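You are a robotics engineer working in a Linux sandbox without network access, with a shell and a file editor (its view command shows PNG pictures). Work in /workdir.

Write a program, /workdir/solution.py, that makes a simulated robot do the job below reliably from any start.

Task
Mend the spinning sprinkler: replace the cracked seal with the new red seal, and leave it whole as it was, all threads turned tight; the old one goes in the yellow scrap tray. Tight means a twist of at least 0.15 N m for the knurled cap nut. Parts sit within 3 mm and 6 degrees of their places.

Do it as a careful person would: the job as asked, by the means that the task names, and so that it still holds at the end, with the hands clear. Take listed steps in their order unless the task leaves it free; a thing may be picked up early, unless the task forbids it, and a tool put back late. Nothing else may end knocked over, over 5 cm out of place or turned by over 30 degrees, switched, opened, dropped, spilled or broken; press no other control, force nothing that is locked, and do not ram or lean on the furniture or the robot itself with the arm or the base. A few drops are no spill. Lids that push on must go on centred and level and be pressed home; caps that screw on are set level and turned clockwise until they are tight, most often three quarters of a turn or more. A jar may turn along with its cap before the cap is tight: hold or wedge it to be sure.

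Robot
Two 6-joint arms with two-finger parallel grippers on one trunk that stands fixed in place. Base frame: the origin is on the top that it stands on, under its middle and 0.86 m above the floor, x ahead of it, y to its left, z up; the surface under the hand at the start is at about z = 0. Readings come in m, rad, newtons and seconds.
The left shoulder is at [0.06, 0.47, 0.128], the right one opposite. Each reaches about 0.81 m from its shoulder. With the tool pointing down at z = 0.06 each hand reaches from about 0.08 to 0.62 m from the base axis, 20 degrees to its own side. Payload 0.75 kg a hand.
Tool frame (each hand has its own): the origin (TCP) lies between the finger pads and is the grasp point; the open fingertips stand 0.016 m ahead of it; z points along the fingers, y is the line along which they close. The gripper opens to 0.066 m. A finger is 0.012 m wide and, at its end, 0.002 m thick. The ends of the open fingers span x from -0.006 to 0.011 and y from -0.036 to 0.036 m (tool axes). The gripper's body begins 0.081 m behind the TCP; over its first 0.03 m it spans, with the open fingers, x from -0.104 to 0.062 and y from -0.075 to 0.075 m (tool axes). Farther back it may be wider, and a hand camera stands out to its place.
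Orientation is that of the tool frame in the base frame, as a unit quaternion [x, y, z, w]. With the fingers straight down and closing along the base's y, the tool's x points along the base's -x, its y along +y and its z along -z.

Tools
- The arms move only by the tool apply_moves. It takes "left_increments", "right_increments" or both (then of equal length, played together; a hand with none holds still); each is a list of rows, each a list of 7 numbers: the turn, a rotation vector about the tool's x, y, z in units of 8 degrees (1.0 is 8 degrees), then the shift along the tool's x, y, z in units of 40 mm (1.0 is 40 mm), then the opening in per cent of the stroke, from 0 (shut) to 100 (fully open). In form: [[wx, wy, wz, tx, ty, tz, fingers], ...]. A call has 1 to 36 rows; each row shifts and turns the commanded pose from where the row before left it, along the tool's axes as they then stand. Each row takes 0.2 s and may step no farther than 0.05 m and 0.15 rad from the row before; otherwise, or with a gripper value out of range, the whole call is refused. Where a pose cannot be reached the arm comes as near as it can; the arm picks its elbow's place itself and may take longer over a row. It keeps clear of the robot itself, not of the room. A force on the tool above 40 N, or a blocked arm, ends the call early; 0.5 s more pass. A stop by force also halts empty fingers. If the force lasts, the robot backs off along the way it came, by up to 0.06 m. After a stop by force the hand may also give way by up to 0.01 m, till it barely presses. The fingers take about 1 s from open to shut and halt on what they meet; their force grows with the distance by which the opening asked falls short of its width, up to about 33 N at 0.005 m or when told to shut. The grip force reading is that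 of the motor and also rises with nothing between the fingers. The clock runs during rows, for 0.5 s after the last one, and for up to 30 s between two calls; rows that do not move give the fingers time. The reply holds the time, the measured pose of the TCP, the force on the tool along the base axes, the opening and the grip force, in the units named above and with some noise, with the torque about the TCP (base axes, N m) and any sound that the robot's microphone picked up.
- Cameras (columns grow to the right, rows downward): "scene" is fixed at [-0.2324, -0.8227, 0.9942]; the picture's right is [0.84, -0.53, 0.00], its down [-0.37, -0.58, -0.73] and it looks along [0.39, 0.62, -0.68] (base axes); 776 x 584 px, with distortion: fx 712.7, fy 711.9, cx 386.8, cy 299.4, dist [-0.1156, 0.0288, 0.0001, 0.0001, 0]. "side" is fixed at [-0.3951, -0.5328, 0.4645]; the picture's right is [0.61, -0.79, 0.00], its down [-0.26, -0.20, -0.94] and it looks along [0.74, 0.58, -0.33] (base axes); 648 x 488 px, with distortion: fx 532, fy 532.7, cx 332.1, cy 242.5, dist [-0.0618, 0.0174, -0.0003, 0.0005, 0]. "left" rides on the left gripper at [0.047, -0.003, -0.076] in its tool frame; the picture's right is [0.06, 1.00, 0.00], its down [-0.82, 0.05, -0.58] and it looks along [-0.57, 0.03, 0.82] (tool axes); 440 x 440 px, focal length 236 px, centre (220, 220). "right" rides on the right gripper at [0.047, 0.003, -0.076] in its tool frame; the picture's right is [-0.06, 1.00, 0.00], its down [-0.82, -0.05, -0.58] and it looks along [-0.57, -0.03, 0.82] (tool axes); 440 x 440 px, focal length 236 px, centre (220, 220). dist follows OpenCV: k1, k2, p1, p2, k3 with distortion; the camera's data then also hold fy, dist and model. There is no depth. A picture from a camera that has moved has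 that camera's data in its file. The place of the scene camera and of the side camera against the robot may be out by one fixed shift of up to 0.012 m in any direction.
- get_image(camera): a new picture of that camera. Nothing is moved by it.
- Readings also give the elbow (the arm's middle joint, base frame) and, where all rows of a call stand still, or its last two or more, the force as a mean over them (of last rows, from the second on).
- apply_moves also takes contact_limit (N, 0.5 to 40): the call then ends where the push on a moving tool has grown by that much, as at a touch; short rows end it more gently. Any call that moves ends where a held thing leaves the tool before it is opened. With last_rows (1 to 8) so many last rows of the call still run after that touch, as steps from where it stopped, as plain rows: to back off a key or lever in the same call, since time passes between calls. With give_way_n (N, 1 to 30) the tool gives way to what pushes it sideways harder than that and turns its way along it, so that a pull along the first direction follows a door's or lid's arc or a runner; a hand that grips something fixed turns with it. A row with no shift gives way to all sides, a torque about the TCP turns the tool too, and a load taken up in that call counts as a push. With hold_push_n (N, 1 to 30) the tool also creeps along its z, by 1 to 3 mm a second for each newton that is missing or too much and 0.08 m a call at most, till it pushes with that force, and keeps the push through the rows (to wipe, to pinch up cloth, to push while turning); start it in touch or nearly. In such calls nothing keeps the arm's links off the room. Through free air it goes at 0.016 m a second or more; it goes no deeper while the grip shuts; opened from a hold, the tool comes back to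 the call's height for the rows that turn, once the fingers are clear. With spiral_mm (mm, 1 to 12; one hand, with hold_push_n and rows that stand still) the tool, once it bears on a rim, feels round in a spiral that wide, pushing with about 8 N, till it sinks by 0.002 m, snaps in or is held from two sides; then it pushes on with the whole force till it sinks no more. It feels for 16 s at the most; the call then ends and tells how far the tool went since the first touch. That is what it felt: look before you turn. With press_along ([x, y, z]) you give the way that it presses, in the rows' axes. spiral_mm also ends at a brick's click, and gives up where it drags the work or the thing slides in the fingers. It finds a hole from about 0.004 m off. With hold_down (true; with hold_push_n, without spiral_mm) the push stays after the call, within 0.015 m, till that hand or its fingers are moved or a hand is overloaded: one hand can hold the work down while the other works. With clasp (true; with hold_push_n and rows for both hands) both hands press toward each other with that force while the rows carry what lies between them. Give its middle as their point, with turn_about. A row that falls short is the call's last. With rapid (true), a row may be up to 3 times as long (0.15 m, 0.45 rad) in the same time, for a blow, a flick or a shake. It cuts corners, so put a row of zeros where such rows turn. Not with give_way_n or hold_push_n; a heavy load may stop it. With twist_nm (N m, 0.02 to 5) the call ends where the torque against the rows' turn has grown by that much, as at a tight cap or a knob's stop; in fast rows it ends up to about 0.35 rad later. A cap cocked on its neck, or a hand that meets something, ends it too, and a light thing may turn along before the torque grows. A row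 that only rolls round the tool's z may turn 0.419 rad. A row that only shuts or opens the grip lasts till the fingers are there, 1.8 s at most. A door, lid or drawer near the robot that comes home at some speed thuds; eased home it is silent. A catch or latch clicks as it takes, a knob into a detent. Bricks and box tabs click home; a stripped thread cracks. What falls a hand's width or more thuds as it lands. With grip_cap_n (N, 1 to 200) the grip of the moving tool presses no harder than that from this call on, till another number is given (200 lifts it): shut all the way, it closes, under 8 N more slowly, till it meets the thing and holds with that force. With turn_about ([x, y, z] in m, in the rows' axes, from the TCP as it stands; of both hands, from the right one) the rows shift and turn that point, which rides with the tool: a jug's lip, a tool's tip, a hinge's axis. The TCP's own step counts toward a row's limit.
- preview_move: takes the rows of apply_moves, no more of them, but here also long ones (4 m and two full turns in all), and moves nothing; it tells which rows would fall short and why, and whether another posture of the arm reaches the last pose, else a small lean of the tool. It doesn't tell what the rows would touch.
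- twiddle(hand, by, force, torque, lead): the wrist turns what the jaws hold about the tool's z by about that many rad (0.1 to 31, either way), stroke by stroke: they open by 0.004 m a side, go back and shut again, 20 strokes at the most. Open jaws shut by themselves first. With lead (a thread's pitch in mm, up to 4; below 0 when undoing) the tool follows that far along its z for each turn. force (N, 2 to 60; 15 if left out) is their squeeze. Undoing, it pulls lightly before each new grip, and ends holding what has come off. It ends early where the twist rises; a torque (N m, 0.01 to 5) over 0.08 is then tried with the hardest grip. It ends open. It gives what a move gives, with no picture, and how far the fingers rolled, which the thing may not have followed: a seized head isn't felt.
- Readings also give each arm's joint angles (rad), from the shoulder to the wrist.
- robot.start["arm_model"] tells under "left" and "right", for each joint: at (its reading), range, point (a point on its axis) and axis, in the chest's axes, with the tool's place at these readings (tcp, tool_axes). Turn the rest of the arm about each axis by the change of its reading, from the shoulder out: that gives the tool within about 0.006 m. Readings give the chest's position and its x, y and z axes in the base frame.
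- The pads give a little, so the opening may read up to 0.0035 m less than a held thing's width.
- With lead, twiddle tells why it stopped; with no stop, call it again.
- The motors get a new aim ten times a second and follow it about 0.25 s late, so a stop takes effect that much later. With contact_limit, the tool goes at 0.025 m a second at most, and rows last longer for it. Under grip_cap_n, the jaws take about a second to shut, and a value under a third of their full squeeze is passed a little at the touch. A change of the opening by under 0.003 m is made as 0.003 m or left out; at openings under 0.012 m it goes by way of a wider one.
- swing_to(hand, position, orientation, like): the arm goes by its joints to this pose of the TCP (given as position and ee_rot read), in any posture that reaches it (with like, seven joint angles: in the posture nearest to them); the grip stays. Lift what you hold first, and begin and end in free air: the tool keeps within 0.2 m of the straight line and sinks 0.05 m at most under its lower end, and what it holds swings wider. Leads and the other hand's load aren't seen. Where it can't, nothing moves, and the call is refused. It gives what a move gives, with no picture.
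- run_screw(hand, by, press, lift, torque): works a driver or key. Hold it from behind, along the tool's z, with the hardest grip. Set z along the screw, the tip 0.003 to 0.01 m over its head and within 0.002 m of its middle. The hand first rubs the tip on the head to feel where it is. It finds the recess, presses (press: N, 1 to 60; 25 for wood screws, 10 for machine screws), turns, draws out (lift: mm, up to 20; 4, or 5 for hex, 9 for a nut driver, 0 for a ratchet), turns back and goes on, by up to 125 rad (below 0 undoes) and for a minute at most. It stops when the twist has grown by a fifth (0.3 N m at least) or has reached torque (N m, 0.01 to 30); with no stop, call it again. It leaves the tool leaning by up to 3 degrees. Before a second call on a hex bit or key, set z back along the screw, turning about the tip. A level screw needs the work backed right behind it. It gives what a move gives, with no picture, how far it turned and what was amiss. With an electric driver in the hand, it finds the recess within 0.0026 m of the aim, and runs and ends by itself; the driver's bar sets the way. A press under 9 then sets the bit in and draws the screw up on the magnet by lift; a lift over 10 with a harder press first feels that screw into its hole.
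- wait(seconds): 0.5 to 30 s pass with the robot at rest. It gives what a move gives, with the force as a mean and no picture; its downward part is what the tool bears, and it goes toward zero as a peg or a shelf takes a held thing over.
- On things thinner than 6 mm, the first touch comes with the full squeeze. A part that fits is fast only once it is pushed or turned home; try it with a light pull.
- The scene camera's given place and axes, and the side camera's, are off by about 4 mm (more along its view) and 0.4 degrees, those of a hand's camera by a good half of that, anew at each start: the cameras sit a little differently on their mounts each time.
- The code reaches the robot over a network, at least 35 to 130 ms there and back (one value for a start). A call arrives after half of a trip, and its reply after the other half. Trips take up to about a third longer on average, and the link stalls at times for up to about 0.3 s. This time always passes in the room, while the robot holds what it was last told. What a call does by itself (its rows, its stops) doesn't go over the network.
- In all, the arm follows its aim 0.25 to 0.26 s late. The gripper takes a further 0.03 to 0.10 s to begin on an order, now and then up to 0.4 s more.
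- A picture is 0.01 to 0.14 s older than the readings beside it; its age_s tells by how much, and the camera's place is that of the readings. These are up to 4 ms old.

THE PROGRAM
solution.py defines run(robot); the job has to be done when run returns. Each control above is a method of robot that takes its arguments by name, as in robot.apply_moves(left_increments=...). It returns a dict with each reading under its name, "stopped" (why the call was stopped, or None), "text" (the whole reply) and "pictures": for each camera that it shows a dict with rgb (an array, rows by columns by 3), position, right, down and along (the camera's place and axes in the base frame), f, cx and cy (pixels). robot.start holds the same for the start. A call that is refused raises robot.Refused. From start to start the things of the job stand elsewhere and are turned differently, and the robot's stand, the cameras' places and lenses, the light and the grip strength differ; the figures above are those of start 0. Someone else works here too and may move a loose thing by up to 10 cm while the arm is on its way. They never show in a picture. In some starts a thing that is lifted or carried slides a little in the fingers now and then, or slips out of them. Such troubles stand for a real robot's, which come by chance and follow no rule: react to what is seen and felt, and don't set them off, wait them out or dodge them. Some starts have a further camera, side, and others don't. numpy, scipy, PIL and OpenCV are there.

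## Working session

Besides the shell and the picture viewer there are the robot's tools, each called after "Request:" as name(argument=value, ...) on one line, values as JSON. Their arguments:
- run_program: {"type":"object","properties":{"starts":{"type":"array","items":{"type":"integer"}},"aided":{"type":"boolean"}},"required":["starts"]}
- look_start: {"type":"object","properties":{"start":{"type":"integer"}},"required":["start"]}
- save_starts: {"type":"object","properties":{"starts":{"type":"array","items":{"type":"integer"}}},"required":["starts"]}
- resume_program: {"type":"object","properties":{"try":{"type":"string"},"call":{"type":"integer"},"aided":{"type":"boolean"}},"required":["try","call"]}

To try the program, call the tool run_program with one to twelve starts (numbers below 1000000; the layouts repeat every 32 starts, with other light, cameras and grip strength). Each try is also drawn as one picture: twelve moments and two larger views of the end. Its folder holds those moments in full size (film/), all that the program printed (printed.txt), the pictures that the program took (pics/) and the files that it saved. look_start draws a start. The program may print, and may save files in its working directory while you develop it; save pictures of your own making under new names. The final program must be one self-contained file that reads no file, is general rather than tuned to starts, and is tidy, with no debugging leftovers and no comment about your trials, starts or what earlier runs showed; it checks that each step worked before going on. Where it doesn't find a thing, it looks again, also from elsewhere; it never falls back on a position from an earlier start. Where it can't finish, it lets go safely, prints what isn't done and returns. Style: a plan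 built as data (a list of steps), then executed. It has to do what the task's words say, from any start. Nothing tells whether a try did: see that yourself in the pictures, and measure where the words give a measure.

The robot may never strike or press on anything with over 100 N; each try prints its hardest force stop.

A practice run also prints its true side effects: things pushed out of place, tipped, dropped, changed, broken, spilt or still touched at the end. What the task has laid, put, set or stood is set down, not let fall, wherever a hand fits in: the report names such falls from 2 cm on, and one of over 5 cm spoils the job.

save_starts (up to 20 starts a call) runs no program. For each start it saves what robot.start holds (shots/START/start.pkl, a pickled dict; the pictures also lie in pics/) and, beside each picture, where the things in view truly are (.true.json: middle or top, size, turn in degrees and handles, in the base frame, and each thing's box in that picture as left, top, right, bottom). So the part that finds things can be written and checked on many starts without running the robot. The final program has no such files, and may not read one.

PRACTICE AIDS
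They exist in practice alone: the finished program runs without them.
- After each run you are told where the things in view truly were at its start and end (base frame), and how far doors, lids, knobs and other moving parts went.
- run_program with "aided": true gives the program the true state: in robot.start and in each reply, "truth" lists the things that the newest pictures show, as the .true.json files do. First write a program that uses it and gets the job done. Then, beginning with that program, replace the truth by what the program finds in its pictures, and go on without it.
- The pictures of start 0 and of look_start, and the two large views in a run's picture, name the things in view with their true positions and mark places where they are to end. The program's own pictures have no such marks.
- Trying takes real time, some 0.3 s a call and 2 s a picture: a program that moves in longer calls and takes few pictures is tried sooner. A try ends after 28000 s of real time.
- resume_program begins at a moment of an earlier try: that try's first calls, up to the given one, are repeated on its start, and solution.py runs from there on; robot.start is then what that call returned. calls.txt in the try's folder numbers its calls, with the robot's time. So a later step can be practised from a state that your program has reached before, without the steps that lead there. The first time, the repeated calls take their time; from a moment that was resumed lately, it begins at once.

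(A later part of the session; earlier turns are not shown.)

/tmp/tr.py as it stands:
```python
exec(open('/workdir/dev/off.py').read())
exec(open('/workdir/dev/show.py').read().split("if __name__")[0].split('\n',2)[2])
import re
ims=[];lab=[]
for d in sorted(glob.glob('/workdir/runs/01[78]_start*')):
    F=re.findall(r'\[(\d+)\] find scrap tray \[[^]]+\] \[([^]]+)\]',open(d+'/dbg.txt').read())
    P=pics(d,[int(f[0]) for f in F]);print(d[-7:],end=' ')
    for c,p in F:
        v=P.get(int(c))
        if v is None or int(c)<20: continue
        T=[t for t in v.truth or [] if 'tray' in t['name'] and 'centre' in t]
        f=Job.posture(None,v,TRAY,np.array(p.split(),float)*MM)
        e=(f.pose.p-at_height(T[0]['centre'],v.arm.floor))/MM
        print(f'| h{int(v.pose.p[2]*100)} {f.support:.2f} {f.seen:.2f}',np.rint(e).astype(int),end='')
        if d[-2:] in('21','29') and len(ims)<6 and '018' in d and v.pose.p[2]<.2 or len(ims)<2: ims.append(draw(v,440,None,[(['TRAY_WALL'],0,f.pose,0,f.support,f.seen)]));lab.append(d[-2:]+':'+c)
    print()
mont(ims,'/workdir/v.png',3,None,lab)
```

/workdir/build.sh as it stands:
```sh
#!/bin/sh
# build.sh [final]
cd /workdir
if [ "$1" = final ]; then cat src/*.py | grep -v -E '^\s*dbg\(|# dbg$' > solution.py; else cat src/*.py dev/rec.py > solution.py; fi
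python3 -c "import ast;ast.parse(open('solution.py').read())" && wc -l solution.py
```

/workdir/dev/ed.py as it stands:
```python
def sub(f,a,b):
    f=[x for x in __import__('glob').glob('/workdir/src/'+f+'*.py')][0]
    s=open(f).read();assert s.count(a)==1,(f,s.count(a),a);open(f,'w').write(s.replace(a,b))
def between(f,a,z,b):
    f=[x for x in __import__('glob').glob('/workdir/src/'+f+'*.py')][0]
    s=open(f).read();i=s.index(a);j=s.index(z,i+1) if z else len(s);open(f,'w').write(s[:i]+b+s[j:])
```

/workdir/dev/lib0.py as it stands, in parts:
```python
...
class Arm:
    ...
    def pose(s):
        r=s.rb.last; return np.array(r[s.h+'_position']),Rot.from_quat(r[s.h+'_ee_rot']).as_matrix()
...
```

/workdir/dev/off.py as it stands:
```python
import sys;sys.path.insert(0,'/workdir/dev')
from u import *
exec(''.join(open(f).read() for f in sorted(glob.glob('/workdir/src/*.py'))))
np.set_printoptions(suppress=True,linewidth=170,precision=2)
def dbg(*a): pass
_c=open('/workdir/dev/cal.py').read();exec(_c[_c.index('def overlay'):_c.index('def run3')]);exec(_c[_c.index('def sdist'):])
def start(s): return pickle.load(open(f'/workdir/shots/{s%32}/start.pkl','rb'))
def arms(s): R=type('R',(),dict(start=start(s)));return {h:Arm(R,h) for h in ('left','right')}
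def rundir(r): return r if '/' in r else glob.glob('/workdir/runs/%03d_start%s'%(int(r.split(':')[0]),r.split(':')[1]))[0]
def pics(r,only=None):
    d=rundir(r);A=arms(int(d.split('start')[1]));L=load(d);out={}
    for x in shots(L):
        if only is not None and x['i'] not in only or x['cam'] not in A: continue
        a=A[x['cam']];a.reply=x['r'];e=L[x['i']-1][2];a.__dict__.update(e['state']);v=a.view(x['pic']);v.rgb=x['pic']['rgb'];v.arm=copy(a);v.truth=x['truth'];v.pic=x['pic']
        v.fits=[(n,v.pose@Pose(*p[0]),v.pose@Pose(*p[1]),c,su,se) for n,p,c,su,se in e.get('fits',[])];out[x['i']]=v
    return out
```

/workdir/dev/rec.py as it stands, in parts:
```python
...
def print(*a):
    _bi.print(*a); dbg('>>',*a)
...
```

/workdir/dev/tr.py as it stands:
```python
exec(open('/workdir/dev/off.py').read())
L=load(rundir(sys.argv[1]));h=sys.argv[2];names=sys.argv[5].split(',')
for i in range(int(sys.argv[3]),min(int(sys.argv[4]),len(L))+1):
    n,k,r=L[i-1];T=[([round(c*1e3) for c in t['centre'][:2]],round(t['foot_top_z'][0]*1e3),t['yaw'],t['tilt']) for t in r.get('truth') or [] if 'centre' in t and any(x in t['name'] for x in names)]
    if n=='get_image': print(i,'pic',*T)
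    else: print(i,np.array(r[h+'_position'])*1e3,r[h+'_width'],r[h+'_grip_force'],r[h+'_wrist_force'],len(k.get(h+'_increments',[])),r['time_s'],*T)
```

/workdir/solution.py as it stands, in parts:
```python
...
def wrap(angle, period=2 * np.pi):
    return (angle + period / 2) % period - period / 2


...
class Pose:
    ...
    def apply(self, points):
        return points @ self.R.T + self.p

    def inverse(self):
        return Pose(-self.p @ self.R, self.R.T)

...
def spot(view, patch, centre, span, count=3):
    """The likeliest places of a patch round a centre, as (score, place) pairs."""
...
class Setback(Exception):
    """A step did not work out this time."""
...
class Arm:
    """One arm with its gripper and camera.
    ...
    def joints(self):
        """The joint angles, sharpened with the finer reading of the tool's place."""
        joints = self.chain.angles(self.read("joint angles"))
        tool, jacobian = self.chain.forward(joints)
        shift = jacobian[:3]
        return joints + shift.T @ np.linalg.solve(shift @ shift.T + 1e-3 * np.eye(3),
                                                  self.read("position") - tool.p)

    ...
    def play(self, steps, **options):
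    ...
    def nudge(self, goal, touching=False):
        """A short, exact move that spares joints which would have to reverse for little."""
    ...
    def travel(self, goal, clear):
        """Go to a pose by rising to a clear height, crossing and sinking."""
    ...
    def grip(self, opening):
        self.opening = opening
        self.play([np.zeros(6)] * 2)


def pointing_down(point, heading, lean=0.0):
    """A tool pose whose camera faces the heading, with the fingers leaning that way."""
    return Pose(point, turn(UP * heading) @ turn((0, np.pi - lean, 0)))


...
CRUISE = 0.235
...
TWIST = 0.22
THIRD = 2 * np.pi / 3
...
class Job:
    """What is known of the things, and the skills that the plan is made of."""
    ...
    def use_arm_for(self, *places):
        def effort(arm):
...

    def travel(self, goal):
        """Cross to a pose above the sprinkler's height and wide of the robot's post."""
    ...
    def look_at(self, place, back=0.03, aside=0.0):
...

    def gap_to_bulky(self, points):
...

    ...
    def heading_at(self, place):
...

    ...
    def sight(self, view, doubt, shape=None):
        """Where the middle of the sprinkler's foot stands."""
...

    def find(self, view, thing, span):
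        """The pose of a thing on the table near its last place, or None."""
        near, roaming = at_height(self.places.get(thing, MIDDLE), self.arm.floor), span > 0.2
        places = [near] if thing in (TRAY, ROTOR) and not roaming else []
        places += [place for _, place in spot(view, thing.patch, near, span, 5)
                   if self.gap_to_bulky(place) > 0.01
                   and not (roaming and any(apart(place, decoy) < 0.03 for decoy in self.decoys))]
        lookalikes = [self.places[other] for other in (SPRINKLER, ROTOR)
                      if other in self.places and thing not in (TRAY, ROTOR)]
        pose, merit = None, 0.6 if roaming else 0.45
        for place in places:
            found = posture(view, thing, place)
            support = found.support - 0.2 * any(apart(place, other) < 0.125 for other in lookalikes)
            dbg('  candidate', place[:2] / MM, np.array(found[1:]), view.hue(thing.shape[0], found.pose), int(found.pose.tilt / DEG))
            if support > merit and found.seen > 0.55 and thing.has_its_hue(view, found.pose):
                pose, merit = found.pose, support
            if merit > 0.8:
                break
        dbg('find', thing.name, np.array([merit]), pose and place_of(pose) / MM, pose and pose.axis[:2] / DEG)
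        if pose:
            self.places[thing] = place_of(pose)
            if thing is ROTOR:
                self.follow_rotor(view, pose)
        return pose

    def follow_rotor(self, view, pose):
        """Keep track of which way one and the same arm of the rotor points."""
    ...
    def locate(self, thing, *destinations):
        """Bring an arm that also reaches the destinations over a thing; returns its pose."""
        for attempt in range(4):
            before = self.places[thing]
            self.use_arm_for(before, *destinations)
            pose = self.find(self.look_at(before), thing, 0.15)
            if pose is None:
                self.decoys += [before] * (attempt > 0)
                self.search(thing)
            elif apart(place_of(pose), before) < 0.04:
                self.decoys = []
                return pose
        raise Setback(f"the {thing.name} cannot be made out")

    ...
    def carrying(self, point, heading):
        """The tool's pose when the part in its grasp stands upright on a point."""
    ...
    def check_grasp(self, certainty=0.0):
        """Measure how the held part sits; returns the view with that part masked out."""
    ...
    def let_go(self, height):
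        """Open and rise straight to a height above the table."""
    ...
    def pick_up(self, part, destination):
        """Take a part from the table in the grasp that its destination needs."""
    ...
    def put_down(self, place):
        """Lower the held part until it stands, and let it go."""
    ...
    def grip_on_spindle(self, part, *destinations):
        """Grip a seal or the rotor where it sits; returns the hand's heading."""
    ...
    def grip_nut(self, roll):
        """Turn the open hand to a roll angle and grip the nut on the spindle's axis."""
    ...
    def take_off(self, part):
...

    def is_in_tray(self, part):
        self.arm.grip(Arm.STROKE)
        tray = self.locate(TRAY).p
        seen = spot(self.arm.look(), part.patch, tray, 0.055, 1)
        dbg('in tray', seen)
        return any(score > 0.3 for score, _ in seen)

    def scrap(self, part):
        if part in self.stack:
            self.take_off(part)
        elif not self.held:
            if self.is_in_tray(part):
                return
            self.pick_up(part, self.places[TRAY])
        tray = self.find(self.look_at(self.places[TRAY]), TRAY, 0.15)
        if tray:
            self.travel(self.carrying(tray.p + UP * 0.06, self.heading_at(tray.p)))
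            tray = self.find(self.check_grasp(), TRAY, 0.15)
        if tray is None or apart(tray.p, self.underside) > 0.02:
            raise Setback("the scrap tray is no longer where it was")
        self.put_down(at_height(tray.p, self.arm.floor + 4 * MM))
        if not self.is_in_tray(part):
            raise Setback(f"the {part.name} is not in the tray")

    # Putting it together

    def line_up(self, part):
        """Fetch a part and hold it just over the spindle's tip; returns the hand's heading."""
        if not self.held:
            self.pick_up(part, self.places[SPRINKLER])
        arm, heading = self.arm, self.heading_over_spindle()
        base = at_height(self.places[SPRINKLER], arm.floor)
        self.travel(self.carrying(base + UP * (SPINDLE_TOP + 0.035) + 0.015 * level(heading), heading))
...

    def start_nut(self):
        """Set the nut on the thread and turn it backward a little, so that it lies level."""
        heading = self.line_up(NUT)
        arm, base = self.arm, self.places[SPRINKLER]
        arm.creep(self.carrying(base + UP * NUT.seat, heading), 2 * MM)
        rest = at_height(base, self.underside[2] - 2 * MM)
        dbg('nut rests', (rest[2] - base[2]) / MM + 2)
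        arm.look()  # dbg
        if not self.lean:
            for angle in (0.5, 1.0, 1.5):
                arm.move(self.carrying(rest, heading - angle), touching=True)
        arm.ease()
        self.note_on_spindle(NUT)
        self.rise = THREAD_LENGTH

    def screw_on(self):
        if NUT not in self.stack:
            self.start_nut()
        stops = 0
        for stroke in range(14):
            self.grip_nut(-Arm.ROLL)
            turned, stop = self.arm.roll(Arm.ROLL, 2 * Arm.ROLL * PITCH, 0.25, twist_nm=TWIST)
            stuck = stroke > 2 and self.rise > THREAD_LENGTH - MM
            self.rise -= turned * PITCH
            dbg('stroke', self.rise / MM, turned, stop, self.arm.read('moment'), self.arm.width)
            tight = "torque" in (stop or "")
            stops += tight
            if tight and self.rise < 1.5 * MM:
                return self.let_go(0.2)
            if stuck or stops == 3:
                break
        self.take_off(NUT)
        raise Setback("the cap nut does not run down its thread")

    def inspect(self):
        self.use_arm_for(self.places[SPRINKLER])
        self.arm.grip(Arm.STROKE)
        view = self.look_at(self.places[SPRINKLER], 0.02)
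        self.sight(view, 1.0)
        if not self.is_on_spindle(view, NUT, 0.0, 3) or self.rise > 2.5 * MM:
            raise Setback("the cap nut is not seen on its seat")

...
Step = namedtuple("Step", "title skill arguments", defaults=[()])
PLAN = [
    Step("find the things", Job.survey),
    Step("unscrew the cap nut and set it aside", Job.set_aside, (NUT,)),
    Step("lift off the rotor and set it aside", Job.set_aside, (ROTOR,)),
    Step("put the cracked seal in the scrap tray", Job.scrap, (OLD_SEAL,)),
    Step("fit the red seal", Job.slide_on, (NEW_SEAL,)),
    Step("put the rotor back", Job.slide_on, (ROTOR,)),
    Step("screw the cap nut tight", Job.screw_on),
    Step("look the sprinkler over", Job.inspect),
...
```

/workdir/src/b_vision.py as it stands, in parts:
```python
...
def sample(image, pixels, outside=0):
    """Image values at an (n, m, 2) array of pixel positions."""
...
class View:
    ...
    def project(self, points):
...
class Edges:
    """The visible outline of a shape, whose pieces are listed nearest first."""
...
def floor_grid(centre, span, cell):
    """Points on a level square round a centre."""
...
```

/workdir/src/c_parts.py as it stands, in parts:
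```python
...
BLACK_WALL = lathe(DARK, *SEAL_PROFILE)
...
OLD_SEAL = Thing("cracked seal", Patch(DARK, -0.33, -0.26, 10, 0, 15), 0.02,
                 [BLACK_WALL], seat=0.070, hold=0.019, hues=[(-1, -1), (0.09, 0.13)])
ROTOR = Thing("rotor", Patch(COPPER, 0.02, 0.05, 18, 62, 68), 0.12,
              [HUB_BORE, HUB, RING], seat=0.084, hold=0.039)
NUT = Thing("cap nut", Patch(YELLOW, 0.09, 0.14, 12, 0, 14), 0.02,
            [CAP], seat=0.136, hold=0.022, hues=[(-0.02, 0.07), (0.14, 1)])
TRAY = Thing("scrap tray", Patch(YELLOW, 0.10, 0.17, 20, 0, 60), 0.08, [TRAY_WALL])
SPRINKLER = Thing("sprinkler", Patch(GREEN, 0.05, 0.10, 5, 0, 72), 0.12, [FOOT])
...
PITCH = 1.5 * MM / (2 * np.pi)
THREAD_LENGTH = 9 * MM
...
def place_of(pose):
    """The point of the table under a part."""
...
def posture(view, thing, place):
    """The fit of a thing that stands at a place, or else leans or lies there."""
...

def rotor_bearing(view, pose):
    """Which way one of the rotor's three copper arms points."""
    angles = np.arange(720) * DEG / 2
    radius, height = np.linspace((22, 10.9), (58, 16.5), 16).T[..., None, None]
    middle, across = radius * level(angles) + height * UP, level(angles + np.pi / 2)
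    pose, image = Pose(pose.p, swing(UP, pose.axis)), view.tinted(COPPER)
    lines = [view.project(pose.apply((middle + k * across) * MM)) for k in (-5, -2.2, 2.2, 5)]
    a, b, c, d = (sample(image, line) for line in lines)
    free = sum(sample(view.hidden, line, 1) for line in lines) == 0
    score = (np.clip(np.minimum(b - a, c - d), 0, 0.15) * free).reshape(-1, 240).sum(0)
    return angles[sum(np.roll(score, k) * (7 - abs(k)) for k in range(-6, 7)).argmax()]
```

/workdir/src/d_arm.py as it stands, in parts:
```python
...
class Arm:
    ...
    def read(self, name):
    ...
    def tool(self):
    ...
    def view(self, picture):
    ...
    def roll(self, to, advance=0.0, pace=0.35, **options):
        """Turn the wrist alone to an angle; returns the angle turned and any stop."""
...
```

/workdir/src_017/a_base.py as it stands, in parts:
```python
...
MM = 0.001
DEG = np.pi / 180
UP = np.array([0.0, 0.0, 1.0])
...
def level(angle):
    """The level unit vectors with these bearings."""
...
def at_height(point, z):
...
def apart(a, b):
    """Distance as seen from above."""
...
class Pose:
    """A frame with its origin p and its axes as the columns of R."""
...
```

View /workdir/v.png

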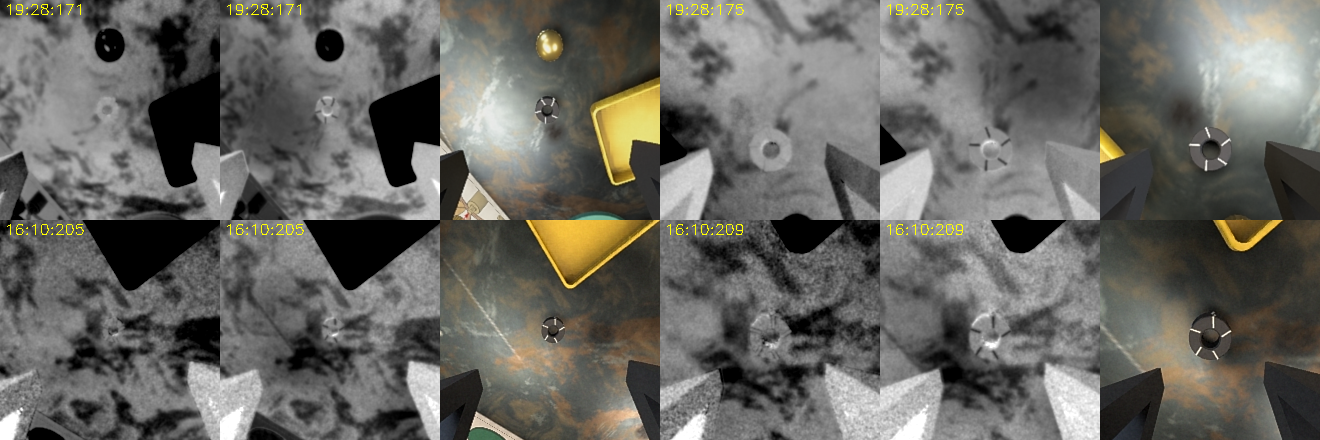

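```bash
cd /workdir && for s in 019_start8 019_start30 019_start29 017_start18; do echo == $s; awk '/===== screw/{f=1} f' runs/$s/dbg.txt | grep -E "stroke|capnut|rests|>>" | sed -E 's/\[([0-9]+)\] TRUE.*capnut ([^|]*)\|.*/[\1]T(\2)/; s/.*stroke ([-0-9.]{3,4})[0-9]* ([-0-9.]{3})[0-9]* (None|stopped).*\[.* ([-0-9.]+) *\] .*/S\1,\2,\4/; s/.*rests ([0-9.]{5}).*/REST \1/; s/.*>> .*: /!!/' | head -44 | tr '\n' ' '; echo; done
```

```text
== 019_start8
[351]T(330 -391 29 141 1 ) [355]T(340 -28 181 178 1 ) [357]T(333 -41 156 179 2 ) [359]T(332 -43 153 178 1 ) REST 145.6 [365]T(332 -43 145 176 0 ) [372]T(333 -43 144 90 0 ) S8.44,5.5,0.04 [381]T(333 -43 143 130 0 ) S7.27,5.5,0.02 [392]T(333 -43 142 171 0 ) S6.11,5.5,0.05 [398]T(333 -43 140 -141 0 ) S4.66,5.5,0.04 [407]T(333 -43 139 -100 0 ) S3.54,5.5,0.07 [415]T(333 -43 138 -62 0 ) S2.10,5.5,0.1 [421]T(333 -43 136 -25 0 ) S1.61,2.8,-0.14 [427]T(332 -42 136 174 0 ) S1.55,0.1,-0.23 S1.50,0.1,-0.2 [445]T(331 -42 136 174 0 ) [448] stroke 2.9131332575376994 [-0.2  -0.1   0.03] 0.027 [451]T(331 -42 137 135 0 ) [454] stroke 4.390508668126817 [-0.31 -0.05 -0.03] 0.027 [457]T(331 -42 138 95 0 ) [464] stroke 6.077332784601853 [-0.45  0.01  0.  ] 0.027 [467]T(331 -42 140 52 0 ) [475] stroke 6.8874574851439565 [-0.32  0.08 -0.05] 0.0261 [478]T(331 -42 141 4 0 ) [486] stroke 7.776005768837125 [-0.14 -0.18 -0.04] 0.0261 [489]T(331 -42 142 -35 0 ) [497] stroke 9.093211018914298 [-0.14 -0.12 -0.07] 0.0261 [504]T(332 -42 144 -71 0 ) [507] stroke 10.596274713642174 [ 0.24 -0.2  -0.03] 0.0261 [513]T(331 -41 165 -109 1 ) !!the cap nut does not run down its thread [517]T(339 -25 177 91 1 ) [519]T(332 -42 162 92 1 ) [521]T(332 -42 154 92 1 ) REST 145.1 [533]T(332 -42 145 92 0 ) 
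== 019_start30
[335]T(83 212 29 128 0 ) [339]T(356 -3 179 157 0 ) [341]T(348 10 164 156 0 ) [343]T(347 10 153 156 1 ) REST 146.1 [355]T(348 11 144 157 0 ) [363]T(348 11 145 157 0 ) S7.55,5.5,0.02 [373]T(347 11 144 -163 0 ) S7.54,5.5,0.07 [381]T(344 11 143 -120 0 ) S6.64,5.5,0.06 [392]T(343 11 141 -77 0 ) S5.35,5.5,0.05 [399]T(343 11 140 -37 0 ) S3.93,5.5,0.06 [404]T(341 11 139 2 0 ) S2.78,5.5,0.05 [413]T(340 11 137 42 0 ) S1.49,5.5,0.04 [421]T(340 11 136 83 0 ) S1.00,2.4,-0.19 [433]T(340 11 136 -36 0 ) [435] >> The sprinkler is mended. 
== 019_start29
!!the held thing left the tool; the commanded pose is now the measured one [357]T(-49 -260 0 -116 0 ) [376]T(-51 -262 28 -116 1 ) [380]T(325 -21 180 -76 1 ) [382]T(315 -34 166 -76 1 ) [384]T(316 -35 153 -77 1 ) REST 146.0 [395]T(317 -34 145 -77 3 ) [403]T(316 -34 145 -77 0 ) S7.39,5.5,0.01 [415]T(316 -34 143 -28 0 ) S6.39,5.5,0.07 [422]T(316 -34 142 11 0 ) S4.94,5.5,0.05 [428]T(315 -35 141 51 0 ) S3.68,5.5,0.01 [439]T(315 -35 139 91 0 ) S2.54,5.5,0.04 [449]T(315 -35 138 130 0 ) S1.18,5.5,0.04 [455]T(315 -35 137 170 0 ) S0.24,4.8,-0.26 [465]T(315 -35 136 -92 0 ) [467] >> The sprinkler is mended. 
== 017_start18
[324]T(-38 -203 30 108 0 ) [329]T(167 -23 181 133 1 ) [331]T(160 -36 165 133 1 ) [333]T(157 -33 152 133 0 ) REST 144.5 [345]T(157 -35 145 130 0 ) [352]T(157 -35 144 44 0 ) S8.24,5.5,0.03 [359]T(157 -35 143 89 0 ) S6.90,5.5,0.01 [364]T(157 -35 142 131 0 ) S5.71,5.5,0. [371]T(158 -35 140 171 0 ) S4.39,5.5,0.06 [379]T(158 -35 139 -153 0 ) S2.98,5.5,0.04 [388]T(158 -35 138 -114 0 ) S1.80,5.5,0.03 [399]T(158 -35 136 -76 0 ) S0.90,2.7,-0.24 [411]T(158 -35 136 140 0 ) [413] >> The sprinkler is mended. 
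```

```bash
cd /workdir && for s in 017_start15 017_start19 017_start25 016_start12; do echo == $s; grep -E "TRUE.*sprrot|===== (put the rot|screw)" runs/$s/dbg.txt | sed -E 's/\[([0-9]+)\] TRUE.*sprrot ([^|]*)\|.*/[\1](\2)/; s/=====.*//' | tr '\n' ' '; echo; done; python3 dev/tr.py 17:15 right 255 316 rotor | grep -n "pic" | head
```

```text
== 017_start15
[6](227 -61 84 -84 0 ) [122](227 -62 156 -83 1 ) [139](327 -434 0 -142 0 ) [248]  [265](327 -435 26 -143 1 ) [269](236 -58 181 -85 0 ) [271](228 -63 166 -83 1 ) [274](227 -63 156 -84 1 ) [312](227 -61 84 -79 0 ) [312]  
== 017_start19
[6](317 -52 84 -65 0 ) [36](318 -52 84 -65 0 ) [44](317 -52 84 -65 0 ) [123](318 -53 154 -65 0 ) [136](322 -326 0 -118 0 ) [235]  [252](320 -326 25 -119 1 ) [256](324 -36 179 -62 1 ) [258](317 -51 166 -65 0 ) [260](317 -53 155 -65 0 ) [293](318 -51 84 -69 0 ) [293]  [386](319 -52 84 -70 0 ) 
== 017_start25
[6](148 -40 84 -79 0 ) [121](150 -42 158 -79 0 ) [134](308 -404 0 -144 0 ) [235]  [250](305 -404 26 -144 0 ) [254](171 -30 182 -79 0 ) [256](152 -42 167 -80 0 ) [259](149 -40 154 -80 0 ) [290](148 -40 84 -74 0 ) [290]  [300]  [378](148 -40 84 -75 0 ) [389](148 -39 84 -75 0 ) 
== 016_start12
[6](209 -88 84 -83 0 ) [70](209 -88 84 -82 0 ) [119](208 -89 157 -82 0 ) [134](-11 -228 0 -38 0 ) [230]  [248](-12 -230 26 -38 1 ) [253](215 -73 181 -82 0 ) [255](208 -88 165 -83 0 ) [258](209 -89 154 -84 0 ) [294](209 -89 84 -77 0 ) [294]  [303]  
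2:256 pic ([327, -434], 0, -142.0, 0)
4:258 pic ([327, -434], 0, -142.0, 0)
11:265 pic ([327, -435], 26, -143.0, 1)
15:269 pic ([236, -58], 181, -85.0, 0)
17:271 pic ([228, -63], 166, -83.0, 1)
20:274 pic ([227, -63], 156, -84.0, 1)
58:312 pic ([227, -61], 84, -79.0, 0)
61:315 pic ([227, -61], 84, -79.0, 0)
```

```bash
cd /workdir && cat > /tmp/e.py <<'EOF'
exec(open('/workdir/dev/ed.py').read())
sub('c','def rotor_bearing(','''def spot_cracks(view, centre, span):
    """Where the five pale cracks of the old seal show best, and how bright the faintest is."""
    grid = floor_grid(centre, span + 0.015, MM)
    pixels = view.project(grid + UP * 0.015)
    lines = cv2.morphologyEx(sample(view.shares[..., 3], pixels), cv2.MORPH_TOPHAT, np.ones((6, 6)))
    lines = cv2.dilate(lines, np.ones((3, 3))) * (sample(view.hidden, pixels, 1) == 0)
    score = np.zeros_like(lines)
    for phase in range(0, 72, 6):
        spokes = level((phase + np.arange(5) * 72) * DEG)[:, :2]
        shifts = np.rint(np.vstack([8.5 * spokes, 12 * spokes])).astype(int)
        score = np.maximum(score, np.min([np.roll(lines, -shift, (0, 1)) for shift in shifts], 0))
    score = cv2.GaussianBlur(score - lines, (0, 0), 0.8)
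    return grid.reshape(-1, 3)[score.argmax()], score.max()


def rotor_bearing(''')
EOF
python3 /tmp/e.py; cat > /tmp/cr.py <<'EOF'
exec(open('/workdir/dev/off.py').read())
import re,time
T1=[];F1=[]
for d in sorted(glob.glob('/workdir/runs/01[679]_start*')):
    calls=sorted({int(c) for c in re.findall(r'\[(\d+)\] find ',open(d+'/dbg.txt').read())})
    P=pics(d,[c for c in calls if c>100][:14])
    for c,v in P.items():
        t=[x for x in v.truth or [] if 'cracked' in x['name'] and 'centre' in x and x['foot_top_z'][0]<0.01]
        cen=at_height(v.tool.p,v.arm.floor)
        vis=t and apart(t[0]['centre'],cen)<0.15 and Edges(v,[BLACK_WALL],Pose(at_height(t[0]['centre'],0))).seen>0.95
        if 0.023<v.arm.width<0.033: continue
        t0=time.time();p,s=spot_cracks(v,cen,0.17);t0=time.time()-t0
        ok=t and apart(p,t[0]['centre'])<0.025
        if vis or ok: T1.append((round(float(s),2) if ok else 0,d[-11:-8]+d[-2:],c,int(v.pose.p[2]*100)))
        if not ok: F1.append((round(float(s),2),d[-11:-8]+d[-2:],c,int(v.pose.p[2]*100)))
print(t0,len(T1),sorted(T1)[:14],np.median([t[0] for t in T1]));print(len(F1),sorted(F1)[::-1][:10])
EOF
python3 /tmp/cr.py
```

```text
0.06178927421569824 64 [(0, '01717', 189, 31), (0, '01724', 163, 31), (0, '01726', 163, 31), (0.99, '/01t8', 160, 31), (1.02, '01929', 337, 16), (1.05, '01613', 160, 31), (1.12, '01717', 260, 36), (1.22, '01721', 158, 31), (1.27, '01928', 192, 11), (1.34, '01717', 262, 36), (1.42, '01611', 289, 31), (1.46, '01612', 297, 31), (1.54, '/01t2', 167, 31), (1.6, '01928', 168, 30)] 1.87
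251 [(2.33, '01716', 228, 30), (2.27, '01721', 243, 31), (2.25, '01715', 252, 31), (2.24, '01724', 234, 31), (2.22, '01720', 250, 30), (2.19, '01717', 189, 31), (2.17, '01929', 258, 30), (2.17, '01722', 237, 30), (2.09, '/01t5', 225, 31), (2.08, '01721', 221, 31)]
```

```bash
cd /workdir && cat > /tmp/e.py <<'EOF'
exec(open('/workdir/dev/ed.py').read())
between('c','def spot_cracks(','def rotor_bearing(','''def spot_cracks(view, centre, span):
    """Where the five pale cracks of the old seal show, if they do."""
    def spokes(image, phase, radius):
        steps = np.rint(radius * level((phase + np.arange(5) * 72) * DEG)[:, :2]).astype(int)
        return [np.roll(image, -step, (0, 1)) for step in steps]
    grid = floor_grid(centre, span + 0.015, MM)
    pixels = view.project(grid + UP * 0.015)
    lines = cv2.morphologyEx(sample(view.shares[..., 3], pixels), cv2.MORPH_TOPHAT, np.ones((6, 6)))
    wide = cv2.dilate(lines, np.ones((3, 3))) * (sample(view.hidden, pixels, 1) == 0)
    score = np.max([np.min(spokes(wide, phase, 8.5) + spokes(wide, phase, 12), 0)
                    - 1.5 * np.mean(spokes(lines, phase + 36, 10.5), 0) for phase in range(0, 72, 6)], 0)
    score = cv2.GaussianBlur(score - lines, (0, 0), 0.8)
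    dbg('  cracks', score.max(), grid.reshape(-1, 3)[score.argmax()] / MM)
    return grid.reshape(-1, 3)[score.argmax()] if score.max() > 0.7 else None


''')
s=open('/tmp/cr.py').read()
s=s.replace("p,s=spot_cracks(v,cen,0.17);","o=[];dbg=lambda *a:o.extend(a[1:]);spot_cracks(v,cen,0.25);s,p=o[0],o[1]*MM;")
open('/tmp/cr.py','w').write(s)
EOF
python3 /tmp/e.py; python3 /tmp/cr.py
```

```text
0.12943577766418457 56 [(0, '/01t2', 167, 31), (0, '/01t5', 157, 31), (0, '/01t7', 162, 31), (0, '/01t8', 160, 31), (0, '/01t8', 175, 31), (0, '/01t9', 204, 31), (0, '01610', 205, 31), (0, '01610', 209, 17), (0, '01610', 217, 31), (0, '01610', 221, 31), (0, '01610', 225, 17), (0, '01610', 233, 32), (0, '01610', 237, 31), (0, '01611', 161, 31)] 0.0
302 [(14.44, '/01t8', 319, 16), (14.2, '01930', 320, 16), (13.2, '01931', 172, 12), (13.14, '/01t8', 168, 11), (12.99, '01928', 190, 11), (12.6, '/01t8', 308, 16), (12.52, '01931', 174, 8), (12.23, '01928', 175, 17), (12.07, '01724', 295, 30), (12.05, '/01t8', 170, 7)]
```

```bash
cd /workdir && python3 -c "
import sys,numpy,cv2;print(sys.version,numpy.__version__,cv2.__version__)"; cat > /tmp/t.py <<'EOF'
exec(open('/workdir/dev/off.py').read())
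v=pics('19:28',[175])[175];cen=at_height(v.tool.p,v.arm.floor)
for span in (.17,.25):
    grid=floor_grid(cen,span+0.015,MM);px=v.project(grid+UP*.015);a=sample(v.shares[...,3],px);h=sample(v.hidden,px,1)
    out=(px.min(2)<-2)|(px.max(2)>442);print(span,px.min(),px.max(),a[out].max(),h[out].min(),a.max(),a.min())
    dbg=print;spot_cracks(v,cen,span)
print(cen,v.pose.p)
EOF
python3 /tmp/t.py
```

```text
3.13.15 (main, Aug  5 2026, 12:25:43) [GCC 15.3.0] 2.3.5 4.12.0
0.17 -315.53449933577485 643.8163344013499 0.0 1 15.594701 0.0
  cracks 12.230169 [ 378.29 -297.7    -2.89]
0.25 -668.2579638022075 865.0567425325024 0.0 1 15.594701 0.0
  cracks 12.230169 [ 378.29 -297.7    -2.89]
[ 0.22 -0.25 -0.  ] [ 0.23 -0.25  0.17]
```

```bash
cd /workdir && for k in 5 7; do sed -i -E "s/cv2.MORPH_TOPHAT, np.ones\(\([0-9], [0-9]\)\)\)/cv2.MORPH_TOPHAT, np.ones(($k, $k)))/" src/c_parts.py; python3 /tmp/cr.py; done
```

```text
0.11462140083312988 73 [(0, '/01t8', 160, 31), (0.33, '01931', 168, 31), (0.57, '01613', 160, 31), (0.69, '01612', 297, 31), (0.7, '01611', 289, 31), (0.7, '01718', 177, 31), (0.75, '01720', 183, 30), (0.78, '01614', 237, 31), (0.81, '01614', 171, 31), (0.81, '01717', 260, 36), (0.83, '01722', 167, 30), (0.84, '01723', 322, 31), (0.84, '01928', 190, 11), (0.85, '01717', 264, 37)] 1.08
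240 [(1.24, '01725', 294, 31), (0.6, '/01t7', 263, 18), (0.57, '01722', 241, 18), (0.56, '01722', 237, 30), (0.54, '01717', 155, 17), (0.48, '/01t7', 235, 18), (0.45, '01722', 134, 17), (0.45, '01721', 243, 31), (0.45, '/01t7', 259, 31), (0.41, '01612', 237, 19)]
0.12155842781066895 71 [(0, '/01t8', 160, 31), (0, '01612', 297, 31), (0, '01614', 171, 31), (0, '01723', 322, 31), (0.4, '/01t7', 318, 31), (0.4, '01931', 168, 31), (0.48, '01613', 160, 31), (0.58, '01718', 308, 30), (0.63, '01611', 289, 31), (0.64, '01930', 183, 31), (0.67, '01611', 161, 31), (0.72, '01718', 177, 31), (0.73, '01726', 163, 31), (0.74, '01610', 209, 17)] 1.02
245 [(0.99, '01725', 294, 31), (0.88, '01722', 241, 18), (0.75, '/01t2', 299, 19), (0.69, '01722', 134, 17), (0.68, '01614', 263, 18), (0.65, '/01t7', 235, 18), (0.64, '01722', 237, 30), (0.63, '01612', 239, 14), (0.62, '/01t8', 304, 30), (0.62, '/01t2', 130, 18)]
```

```bash
cd /workdir && sed -i -E "s/cv2.MORPH_TOPHAT, np.ones\(\([0-9], [0-9]\)\)\)/cv2.MORPH_TOPHAT, np.ones((5, 5)))/; s/if score.max\(\) > 0.7 else/if score.max() > 0.65 else/" src/c_parts.py; cat > /tmp/e.py <<'EOF'
exec(open('/workdir/dev/ed.py').read())
sub('e','''        for place in places:
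            found = posture(''','''        cracks = spot_cracks(view, near, span) if thing is OLD_SEAL else None
        if cracks is not None and is_plausible(cracks):
            pose, merit = Pose(cracks), 0.8
        for place in places:
            found = posture(''')
sub('e','''        places += [place for _, place in spot(view, thing.patch, near, span, 5)
                   if self.gap_to_bulky(place) > 0.01
                   and not (roaming and any(apart(place, decoy) < 0.03 for decoy in self.decoys))]
''','''        places += [place for _, place in spot(view, thing.patch, near, span, 8) if is_plausible(place)]
''')
sub('e','''        """The pose of a thing on the table near its last place, or None."""
''','''        """The pose of a thing on the table near its last place, or None."""
        def is_plausible(place):
            return self.gap_to_bulky(place) > 0.01 and not (
                roaming and any(apart(place, decoy) < 0.03 for decoy in self.decoys))
''')
between('e','    def is_in_tray(','    # Putting it together','''    def is_in_tray(self, part):
        place = place_of(self.locate(part))
        return np.abs(self.locate(TRAY).inverse().apply(place)[:2]).max() < 0.05

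    def scrap(self, part):
        if part in self.stack:
            self.take_off(part)
        elif not self.held:
            if self.is_in_tray(part):
                return
            self.pick_up(part, self.places[TRAY])
        for height in (CRUISE, 0.13):
            before = self.places[TRAY]
            heading = self.heading_at(before)
            self.travel(pointing_down(at_height(before - 0.03 * level(heading), self.arm.floor + height), heading))
            if not self.find(self.check_grasp(), TRAY, 0.15):
                raise Setback("the scrap tray cannot be made out")
        if apart(self.places[TRAY], before) > 0.02:
            raise Setback("the scrap tray is no longer where it was")
        self.put_down(at_height(self.places[TRAY], self.arm.floor + 4 * MM))
        if not self.is_in_tray(part):
            raise Setback(f"the {part.name} is not in the tray")

''')
between('e','    def screw_on(','    def inspect(','''    def screw_on(self):
        """Turn the nut down until it is low on the thread and a fresh grip turns it no farther."""
        if NUT not in self.stack:
            self.start_nut()
        jams = 0
        for stroke in range(15):
            self.grip_nut(-Arm.ROLL)
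            turned, stop = self.arm.roll(Arm.ROLL, 2 * Arm.ROLL * PITCH, 0.2, twist_nm=TWIST)
            idling = stroke > 3 and self.rise > THREAD_LENGTH - MM
            self.rise -= turned * PITCH
            dbg('stroke', self.rise / MM, turned, stop, self.arm.read('moment'), self.arm.width)
            if "torque" in (stop or "") and turned < 0.8:
                if self.rise < THREAD_LENGTH / 2:
                    return self.let_go(0.2)
                jams += 1
            if idling or jams == 2:
                break
        self.take_off(NUT)
        raise Setback("the cap nut does not run down its thread")

''')
sub('e','or self.rise > 2.5 * MM:','or self.rise > THREAD_LENGTH / 2:')
sub('e','''    def start_nut(self):''','''    def turn_rotor_home(self):
        """Leave the rotor's arms pointing as they did at first."""
        for _ in range(3):
            view = self.look_at(self.places[SPRINKLER])
            self.follow_rotor(view, Pose(self.sight(view, 1.0) + UP * ROTOR.seat))
            miss = wrap(self.rotor_home - self.rotor_mark, THIRD)
            dbg('rotor miss', miss / DEG)
            if abs(miss) < 2.5 * DEG:
                return
            self.grip_on_spindle(ROTOR)
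            self.arm.nudge(self.carrying(self.underside, self.arm.heading + miss))
            self.let_go(0.175)

    def start_nut(self):''')
sub('e','''    Step("screw the cap nut tight"''','''    Step("turn the rotor as it was", Job.turn_rotor_home),
    Step("screw the cap nut tight"''')
sub('e','''            self.use_arm_for(before, *destinations)
            pose =''','''            self.use_arm_for(before, *destinations)
            self.arm.grip(Arm.STROKE)
            pose =''')
sub('d','''        self.opening = opening
        self.play([np.zeros(6)] * 2)''','''        if opening != self.opening or abs(self.width - opening) > 2 * MM:
            self.opening = opening
            self.play([np.zeros(6)] * 2)''')
EOF
python3 /tmp/e.py; cat > dev/torque.py <<'EOF'


def _undo(job):
    job.grip_nut(1.0);a=job.arm;o=[]
    for i in range(22):
        a.play([np.array([0,0,0,0,0,-0.025])]+[np.zeros(6)]*2);o.append((round(a.joints[5],3),a.read('moment')[2]))
    print('UNDO',*[f'{x:.2f}:{y:.2f}' for x,y in o]);job.let_go(0.2)
PLAN.insert(-1,Step('undo test',_undo))
EOF
./build.sh; python3 dev/fake.py 0 2>&1 | tail -3; cat dev/torque.py >> solution.py
```

```text
1563 solution.py
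find the things: the scrap tray is nowhere to be seen
find the things: the scrap tray is nowhere to be seen
Not done: find the things; unscrew the cap nut and set it aside; lift off the rotor and set it aside; put the cracked seal in the scrap tray; fit the red seal; put the rotor back; turn the rotor as it was; screw the cap nut tight; look the sprinkler over
```

Request:
run_program(starts=[28,6,27], aided=true)

```text
start 28: the program ran to its end; ended at 643 s after 459 calls; force stops 3, the hardest at 40 N; side effects: none; picture: runs/020_start28/film.png
truly, at the start (base frame, m): sprinkler foot middle [0.324, 0.004, 0.073], turned -84.0 degrees; red seal middle [0.168, 0.079, 0.011], turned -100.0 degrees; sprinkler rotor middle [0.311, 0.004, 0.125], turned -84.0 degrees; knurled cap nut middle [0.319, 0.004, 0.149], turned -84.0 degrees; cracked seal middle [0.319, 0.004, 0.077], turned -84.0 degrees; yellow scrap tray top [0.152, -0.133, 0.004], turned -108.0 degrees; sprinkler leaflet middle [0.45, -0.346, 0.133], turned -100.0 degrees; yellow scrap tray middle [0.152, -0.133, 0.014], turned -108.0 degrees; spares dish middle [0.168, 0.079, 0.004], turned -100.0 degrees
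truly, at the end (base frame, m): sprinkler foot middle [0.322, 0.005, 0.073], turned -83.0 degrees; red seal middle [0.317, 0.004, 0.077], turned -119.0 degrees; sprinkler rotor middle [0.309, 0.005, 0.125], turned -82.0 degrees; knurled cap nut middle [0.251, -0.127, 0.013], turned 122.0 degrees; cracked seal middle [0.149, -0.131, 0.011], turned -70.0 degrees; yellow scrap tray top [0.152, -0.132, 0.004], turned -108.0 degrees; spares dish middle [0.168, 0.078, 0.004], turned -100.0 degrees; yellow scrap tray middle [0.152, -0.132, 0.014], turned -108.0 degrees; sprinkler leaflet middle [0.45, -0.346, 0.133], turned -100.0 degrees
screw the cap nut tight: the right arm was stopped: stopped in row 4 (right hand): the force on the tool passed its limit at 40 N (the readings are from after the stop); the commanded pose is now the measured one
screw the cap nut tight: the right arm was stopped: stopped in row 2 (right hand): the force on the tool passed its limit at 40 N (the readings are from after the stop); the commanded pose is now the measured one
screw the cap nut tight: the right arm was stopped: stopped in row 3 (right hand): the force on the tool passed its limit at 40 N (the readings are from after the stop); the commanded pose is now the measured one
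screw the cap nut tight: the fingers missed the cap nut
screw the cap nut tight: row 1 steps farther than a row can; nothing moved
screw the cap nut tight: row 1 steps farther than a row can; nothing moved
take the hands away: row 1 steps farther than a row can; nothing moved
take the hands away: row 1 steps farther than a row can; nothing moved
take the hands away: row 3 steps farther than a row can; nothing moved
take the hands away: row 1 steps farther than a row can; nothing moved
take the hands away: row 1 steps farther than a row can; nothing moved
take the hands away: row 1 steps farther than a row can; nothing moved
Not done: screw the cap nut tight; look the sprinkler over; undo test

start 6: the program ran to its end; ended at 989 s after 649 calls; force stops 0; side effects: none; picture: runs/020_start6/film.png
truly, at the start (base frame, m): sprinkler foot middle [0.175, -0.053, 0.073], turned -74.0 degrees; red seal middle [0.228, 0.131, 0.011], turned -90.0 degrees; sprinkler rotor middle [0.162, -0.056, 0.125], turned -74.0 degrees; knurled cap nut middle [0.17, -0.055, 0.149], turned -74.0 degrees; cracked seal middle [0.17, -0.055, 0.077], turned -74.0 degrees; yellow scrap tray top [0.175, -0.267, 0.004], turned -54.0 degrees; sprinkler leaflet middle [0.438, -0.153, 0.133], turned -103.0 degrees; yellow scrap tray middle [0.175, -0.267, 0.014], turned -54.0 degrees
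truly, at the end (base frame, m): sprinkler foot middle [0.174, -0.054, 0.073], turned -75.0 degrees; red seal middle [0.168, -0.056, 0.077], turned -137.0 degrees; sprinkler rotor middle [0.16, -0.055, 0.125], turned -76.0 degrees; knurled cap nut middle [0.168, -0.055, 0.149], turned 5.0 degrees; cracked seal middle [0.175, -0.268, 0.011], turned -86.0 degrees; yellow scrap tray top [0.175, -0.267, 0.004], turned -54.0 degrees; yellow scrap tray middle [0.175, -0.267, 0.014], turned -54.0 degrees; sprinkler leaflet middle [0.487, -0.159, 0.133], turned -103.0 degrees; spares dish middle [0.228, 0.131, 0.004], turned -90.0 degrees
unscrew the cap nut and set it aside: the right arm was stopped: stopped in row 1 (right hand): the held thing left the tool; the commanded pose is now the measured one
put the cracked seal in the scrap tray: the right arm was stopped: stopped in row 16 (right hand): the held thing left the tool; the commanded pose is now the measured one
screw the cap nut tight: the fingers missed the cap nut
screw the cap nut tight: the cap nut is no longer where it was
screw the cap nut tight: the right arm was stopped: stopped in row 6 (right hand): the held thing left the tool; the commanded pose is now the measured one
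UNDO 0.98:-0.31 0.95:-0.25 0.93:-0.24 0.90:-0.21 0.87:-0.27 0.85:-0.27 0.82:-0.15 0.79:-0.13 0.77:-0.18 0.75:-0.18 0.72:-0.11 0.69:-0.13 0.66:-0.07 0.64:-0.06 0.61:-0.05 0.59:-0.05 0.57:-0.05 0.53:-0.05 0.52:-0.12 0.48:-0.02 0.46:-0.03 0.44:-0.07
The sprinkler is mended.

start 27: the program ran to its end; ended at 775 s after 524 calls; force stops 0; side effects: none; picture: runs/020_start27/film.png
truly, at the start (base frame, m): sprinkler foot middle [0.151, -0.06, 0.073], turned -93.0 degrees; red seal middle [0.118, 0.16, 0.011], turned -71.0 degrees; sprinkler rotor middle [0.137, -0.058, 0.125], turned -93.0 degrees; knurled cap nut middle [0.145, -0.06, 0.149], turned -93.0 degrees; cracked seal middle [0.145, -0.06, 0.077], turned -93.0 degrees; yellow scrap tray top [0.154, -0.26, 0.004], turned -113.0 degrees; sprinkler leaflet middle [0.508, -0.29, 0.133], turned -93.0 degrees; yellow scrap tray middle [0.154, -0.26, 0.014], turned -113.0 degrees
truly, at the end (base frame, m): sprinkler foot middle [0.151, -0.061, 0.073], turned -93.0 degrees; red seal middle [0.145, -0.06, 0.077], turned -62.0 degrees; sprinkler rotor middle [0.137, -0.058, 0.125], turned -93.0 degrees; knurled cap nut middle [0.145, -0.06, 0.149], turned 41.0 degrees; cracked seal middle [0.155, -0.261, 0.011], turned -78.0 degrees; yellow scrap tray top [0.154, -0.26, 0.004], turned -113.0 degrees; sprinkler leaflet middle [0.508, -0.29, 0.133], turned -93.0 degrees; yellow scrap tray middle [0.154, -0.26, 0.014], turned -113.0 degrees; spares dish middle [0.119, 0.161, 0.004], turned -72.0 degrees
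unscrew the cap nut and set it aside: the right arm was stopped: stopped in row 3 (right hand): the held thing left the tool; the commanded pose is now the measured one
screw the cap nut tight: the cap nut is no longer where it was
UNDO 1.00:-0.33 0.98:-0.33 0.95:-0.29 0.92:-0.21 0.90:-0.29 0.87:-0.23 0.84:-0.18 0.82:-0.18 0.79:-0.16 0.76:-0.10 0.74:-0.14 0.71:-0.12 0.69:-0.09 0.66:-0.08 0.64:-0.08 0.61:-0.03 0.58:-0.07 0.56:-0.06 0.54:-0.02 0.51:-0.05 0.49:-0.02 0.46:-0.04
The sprinkler is mended.
```

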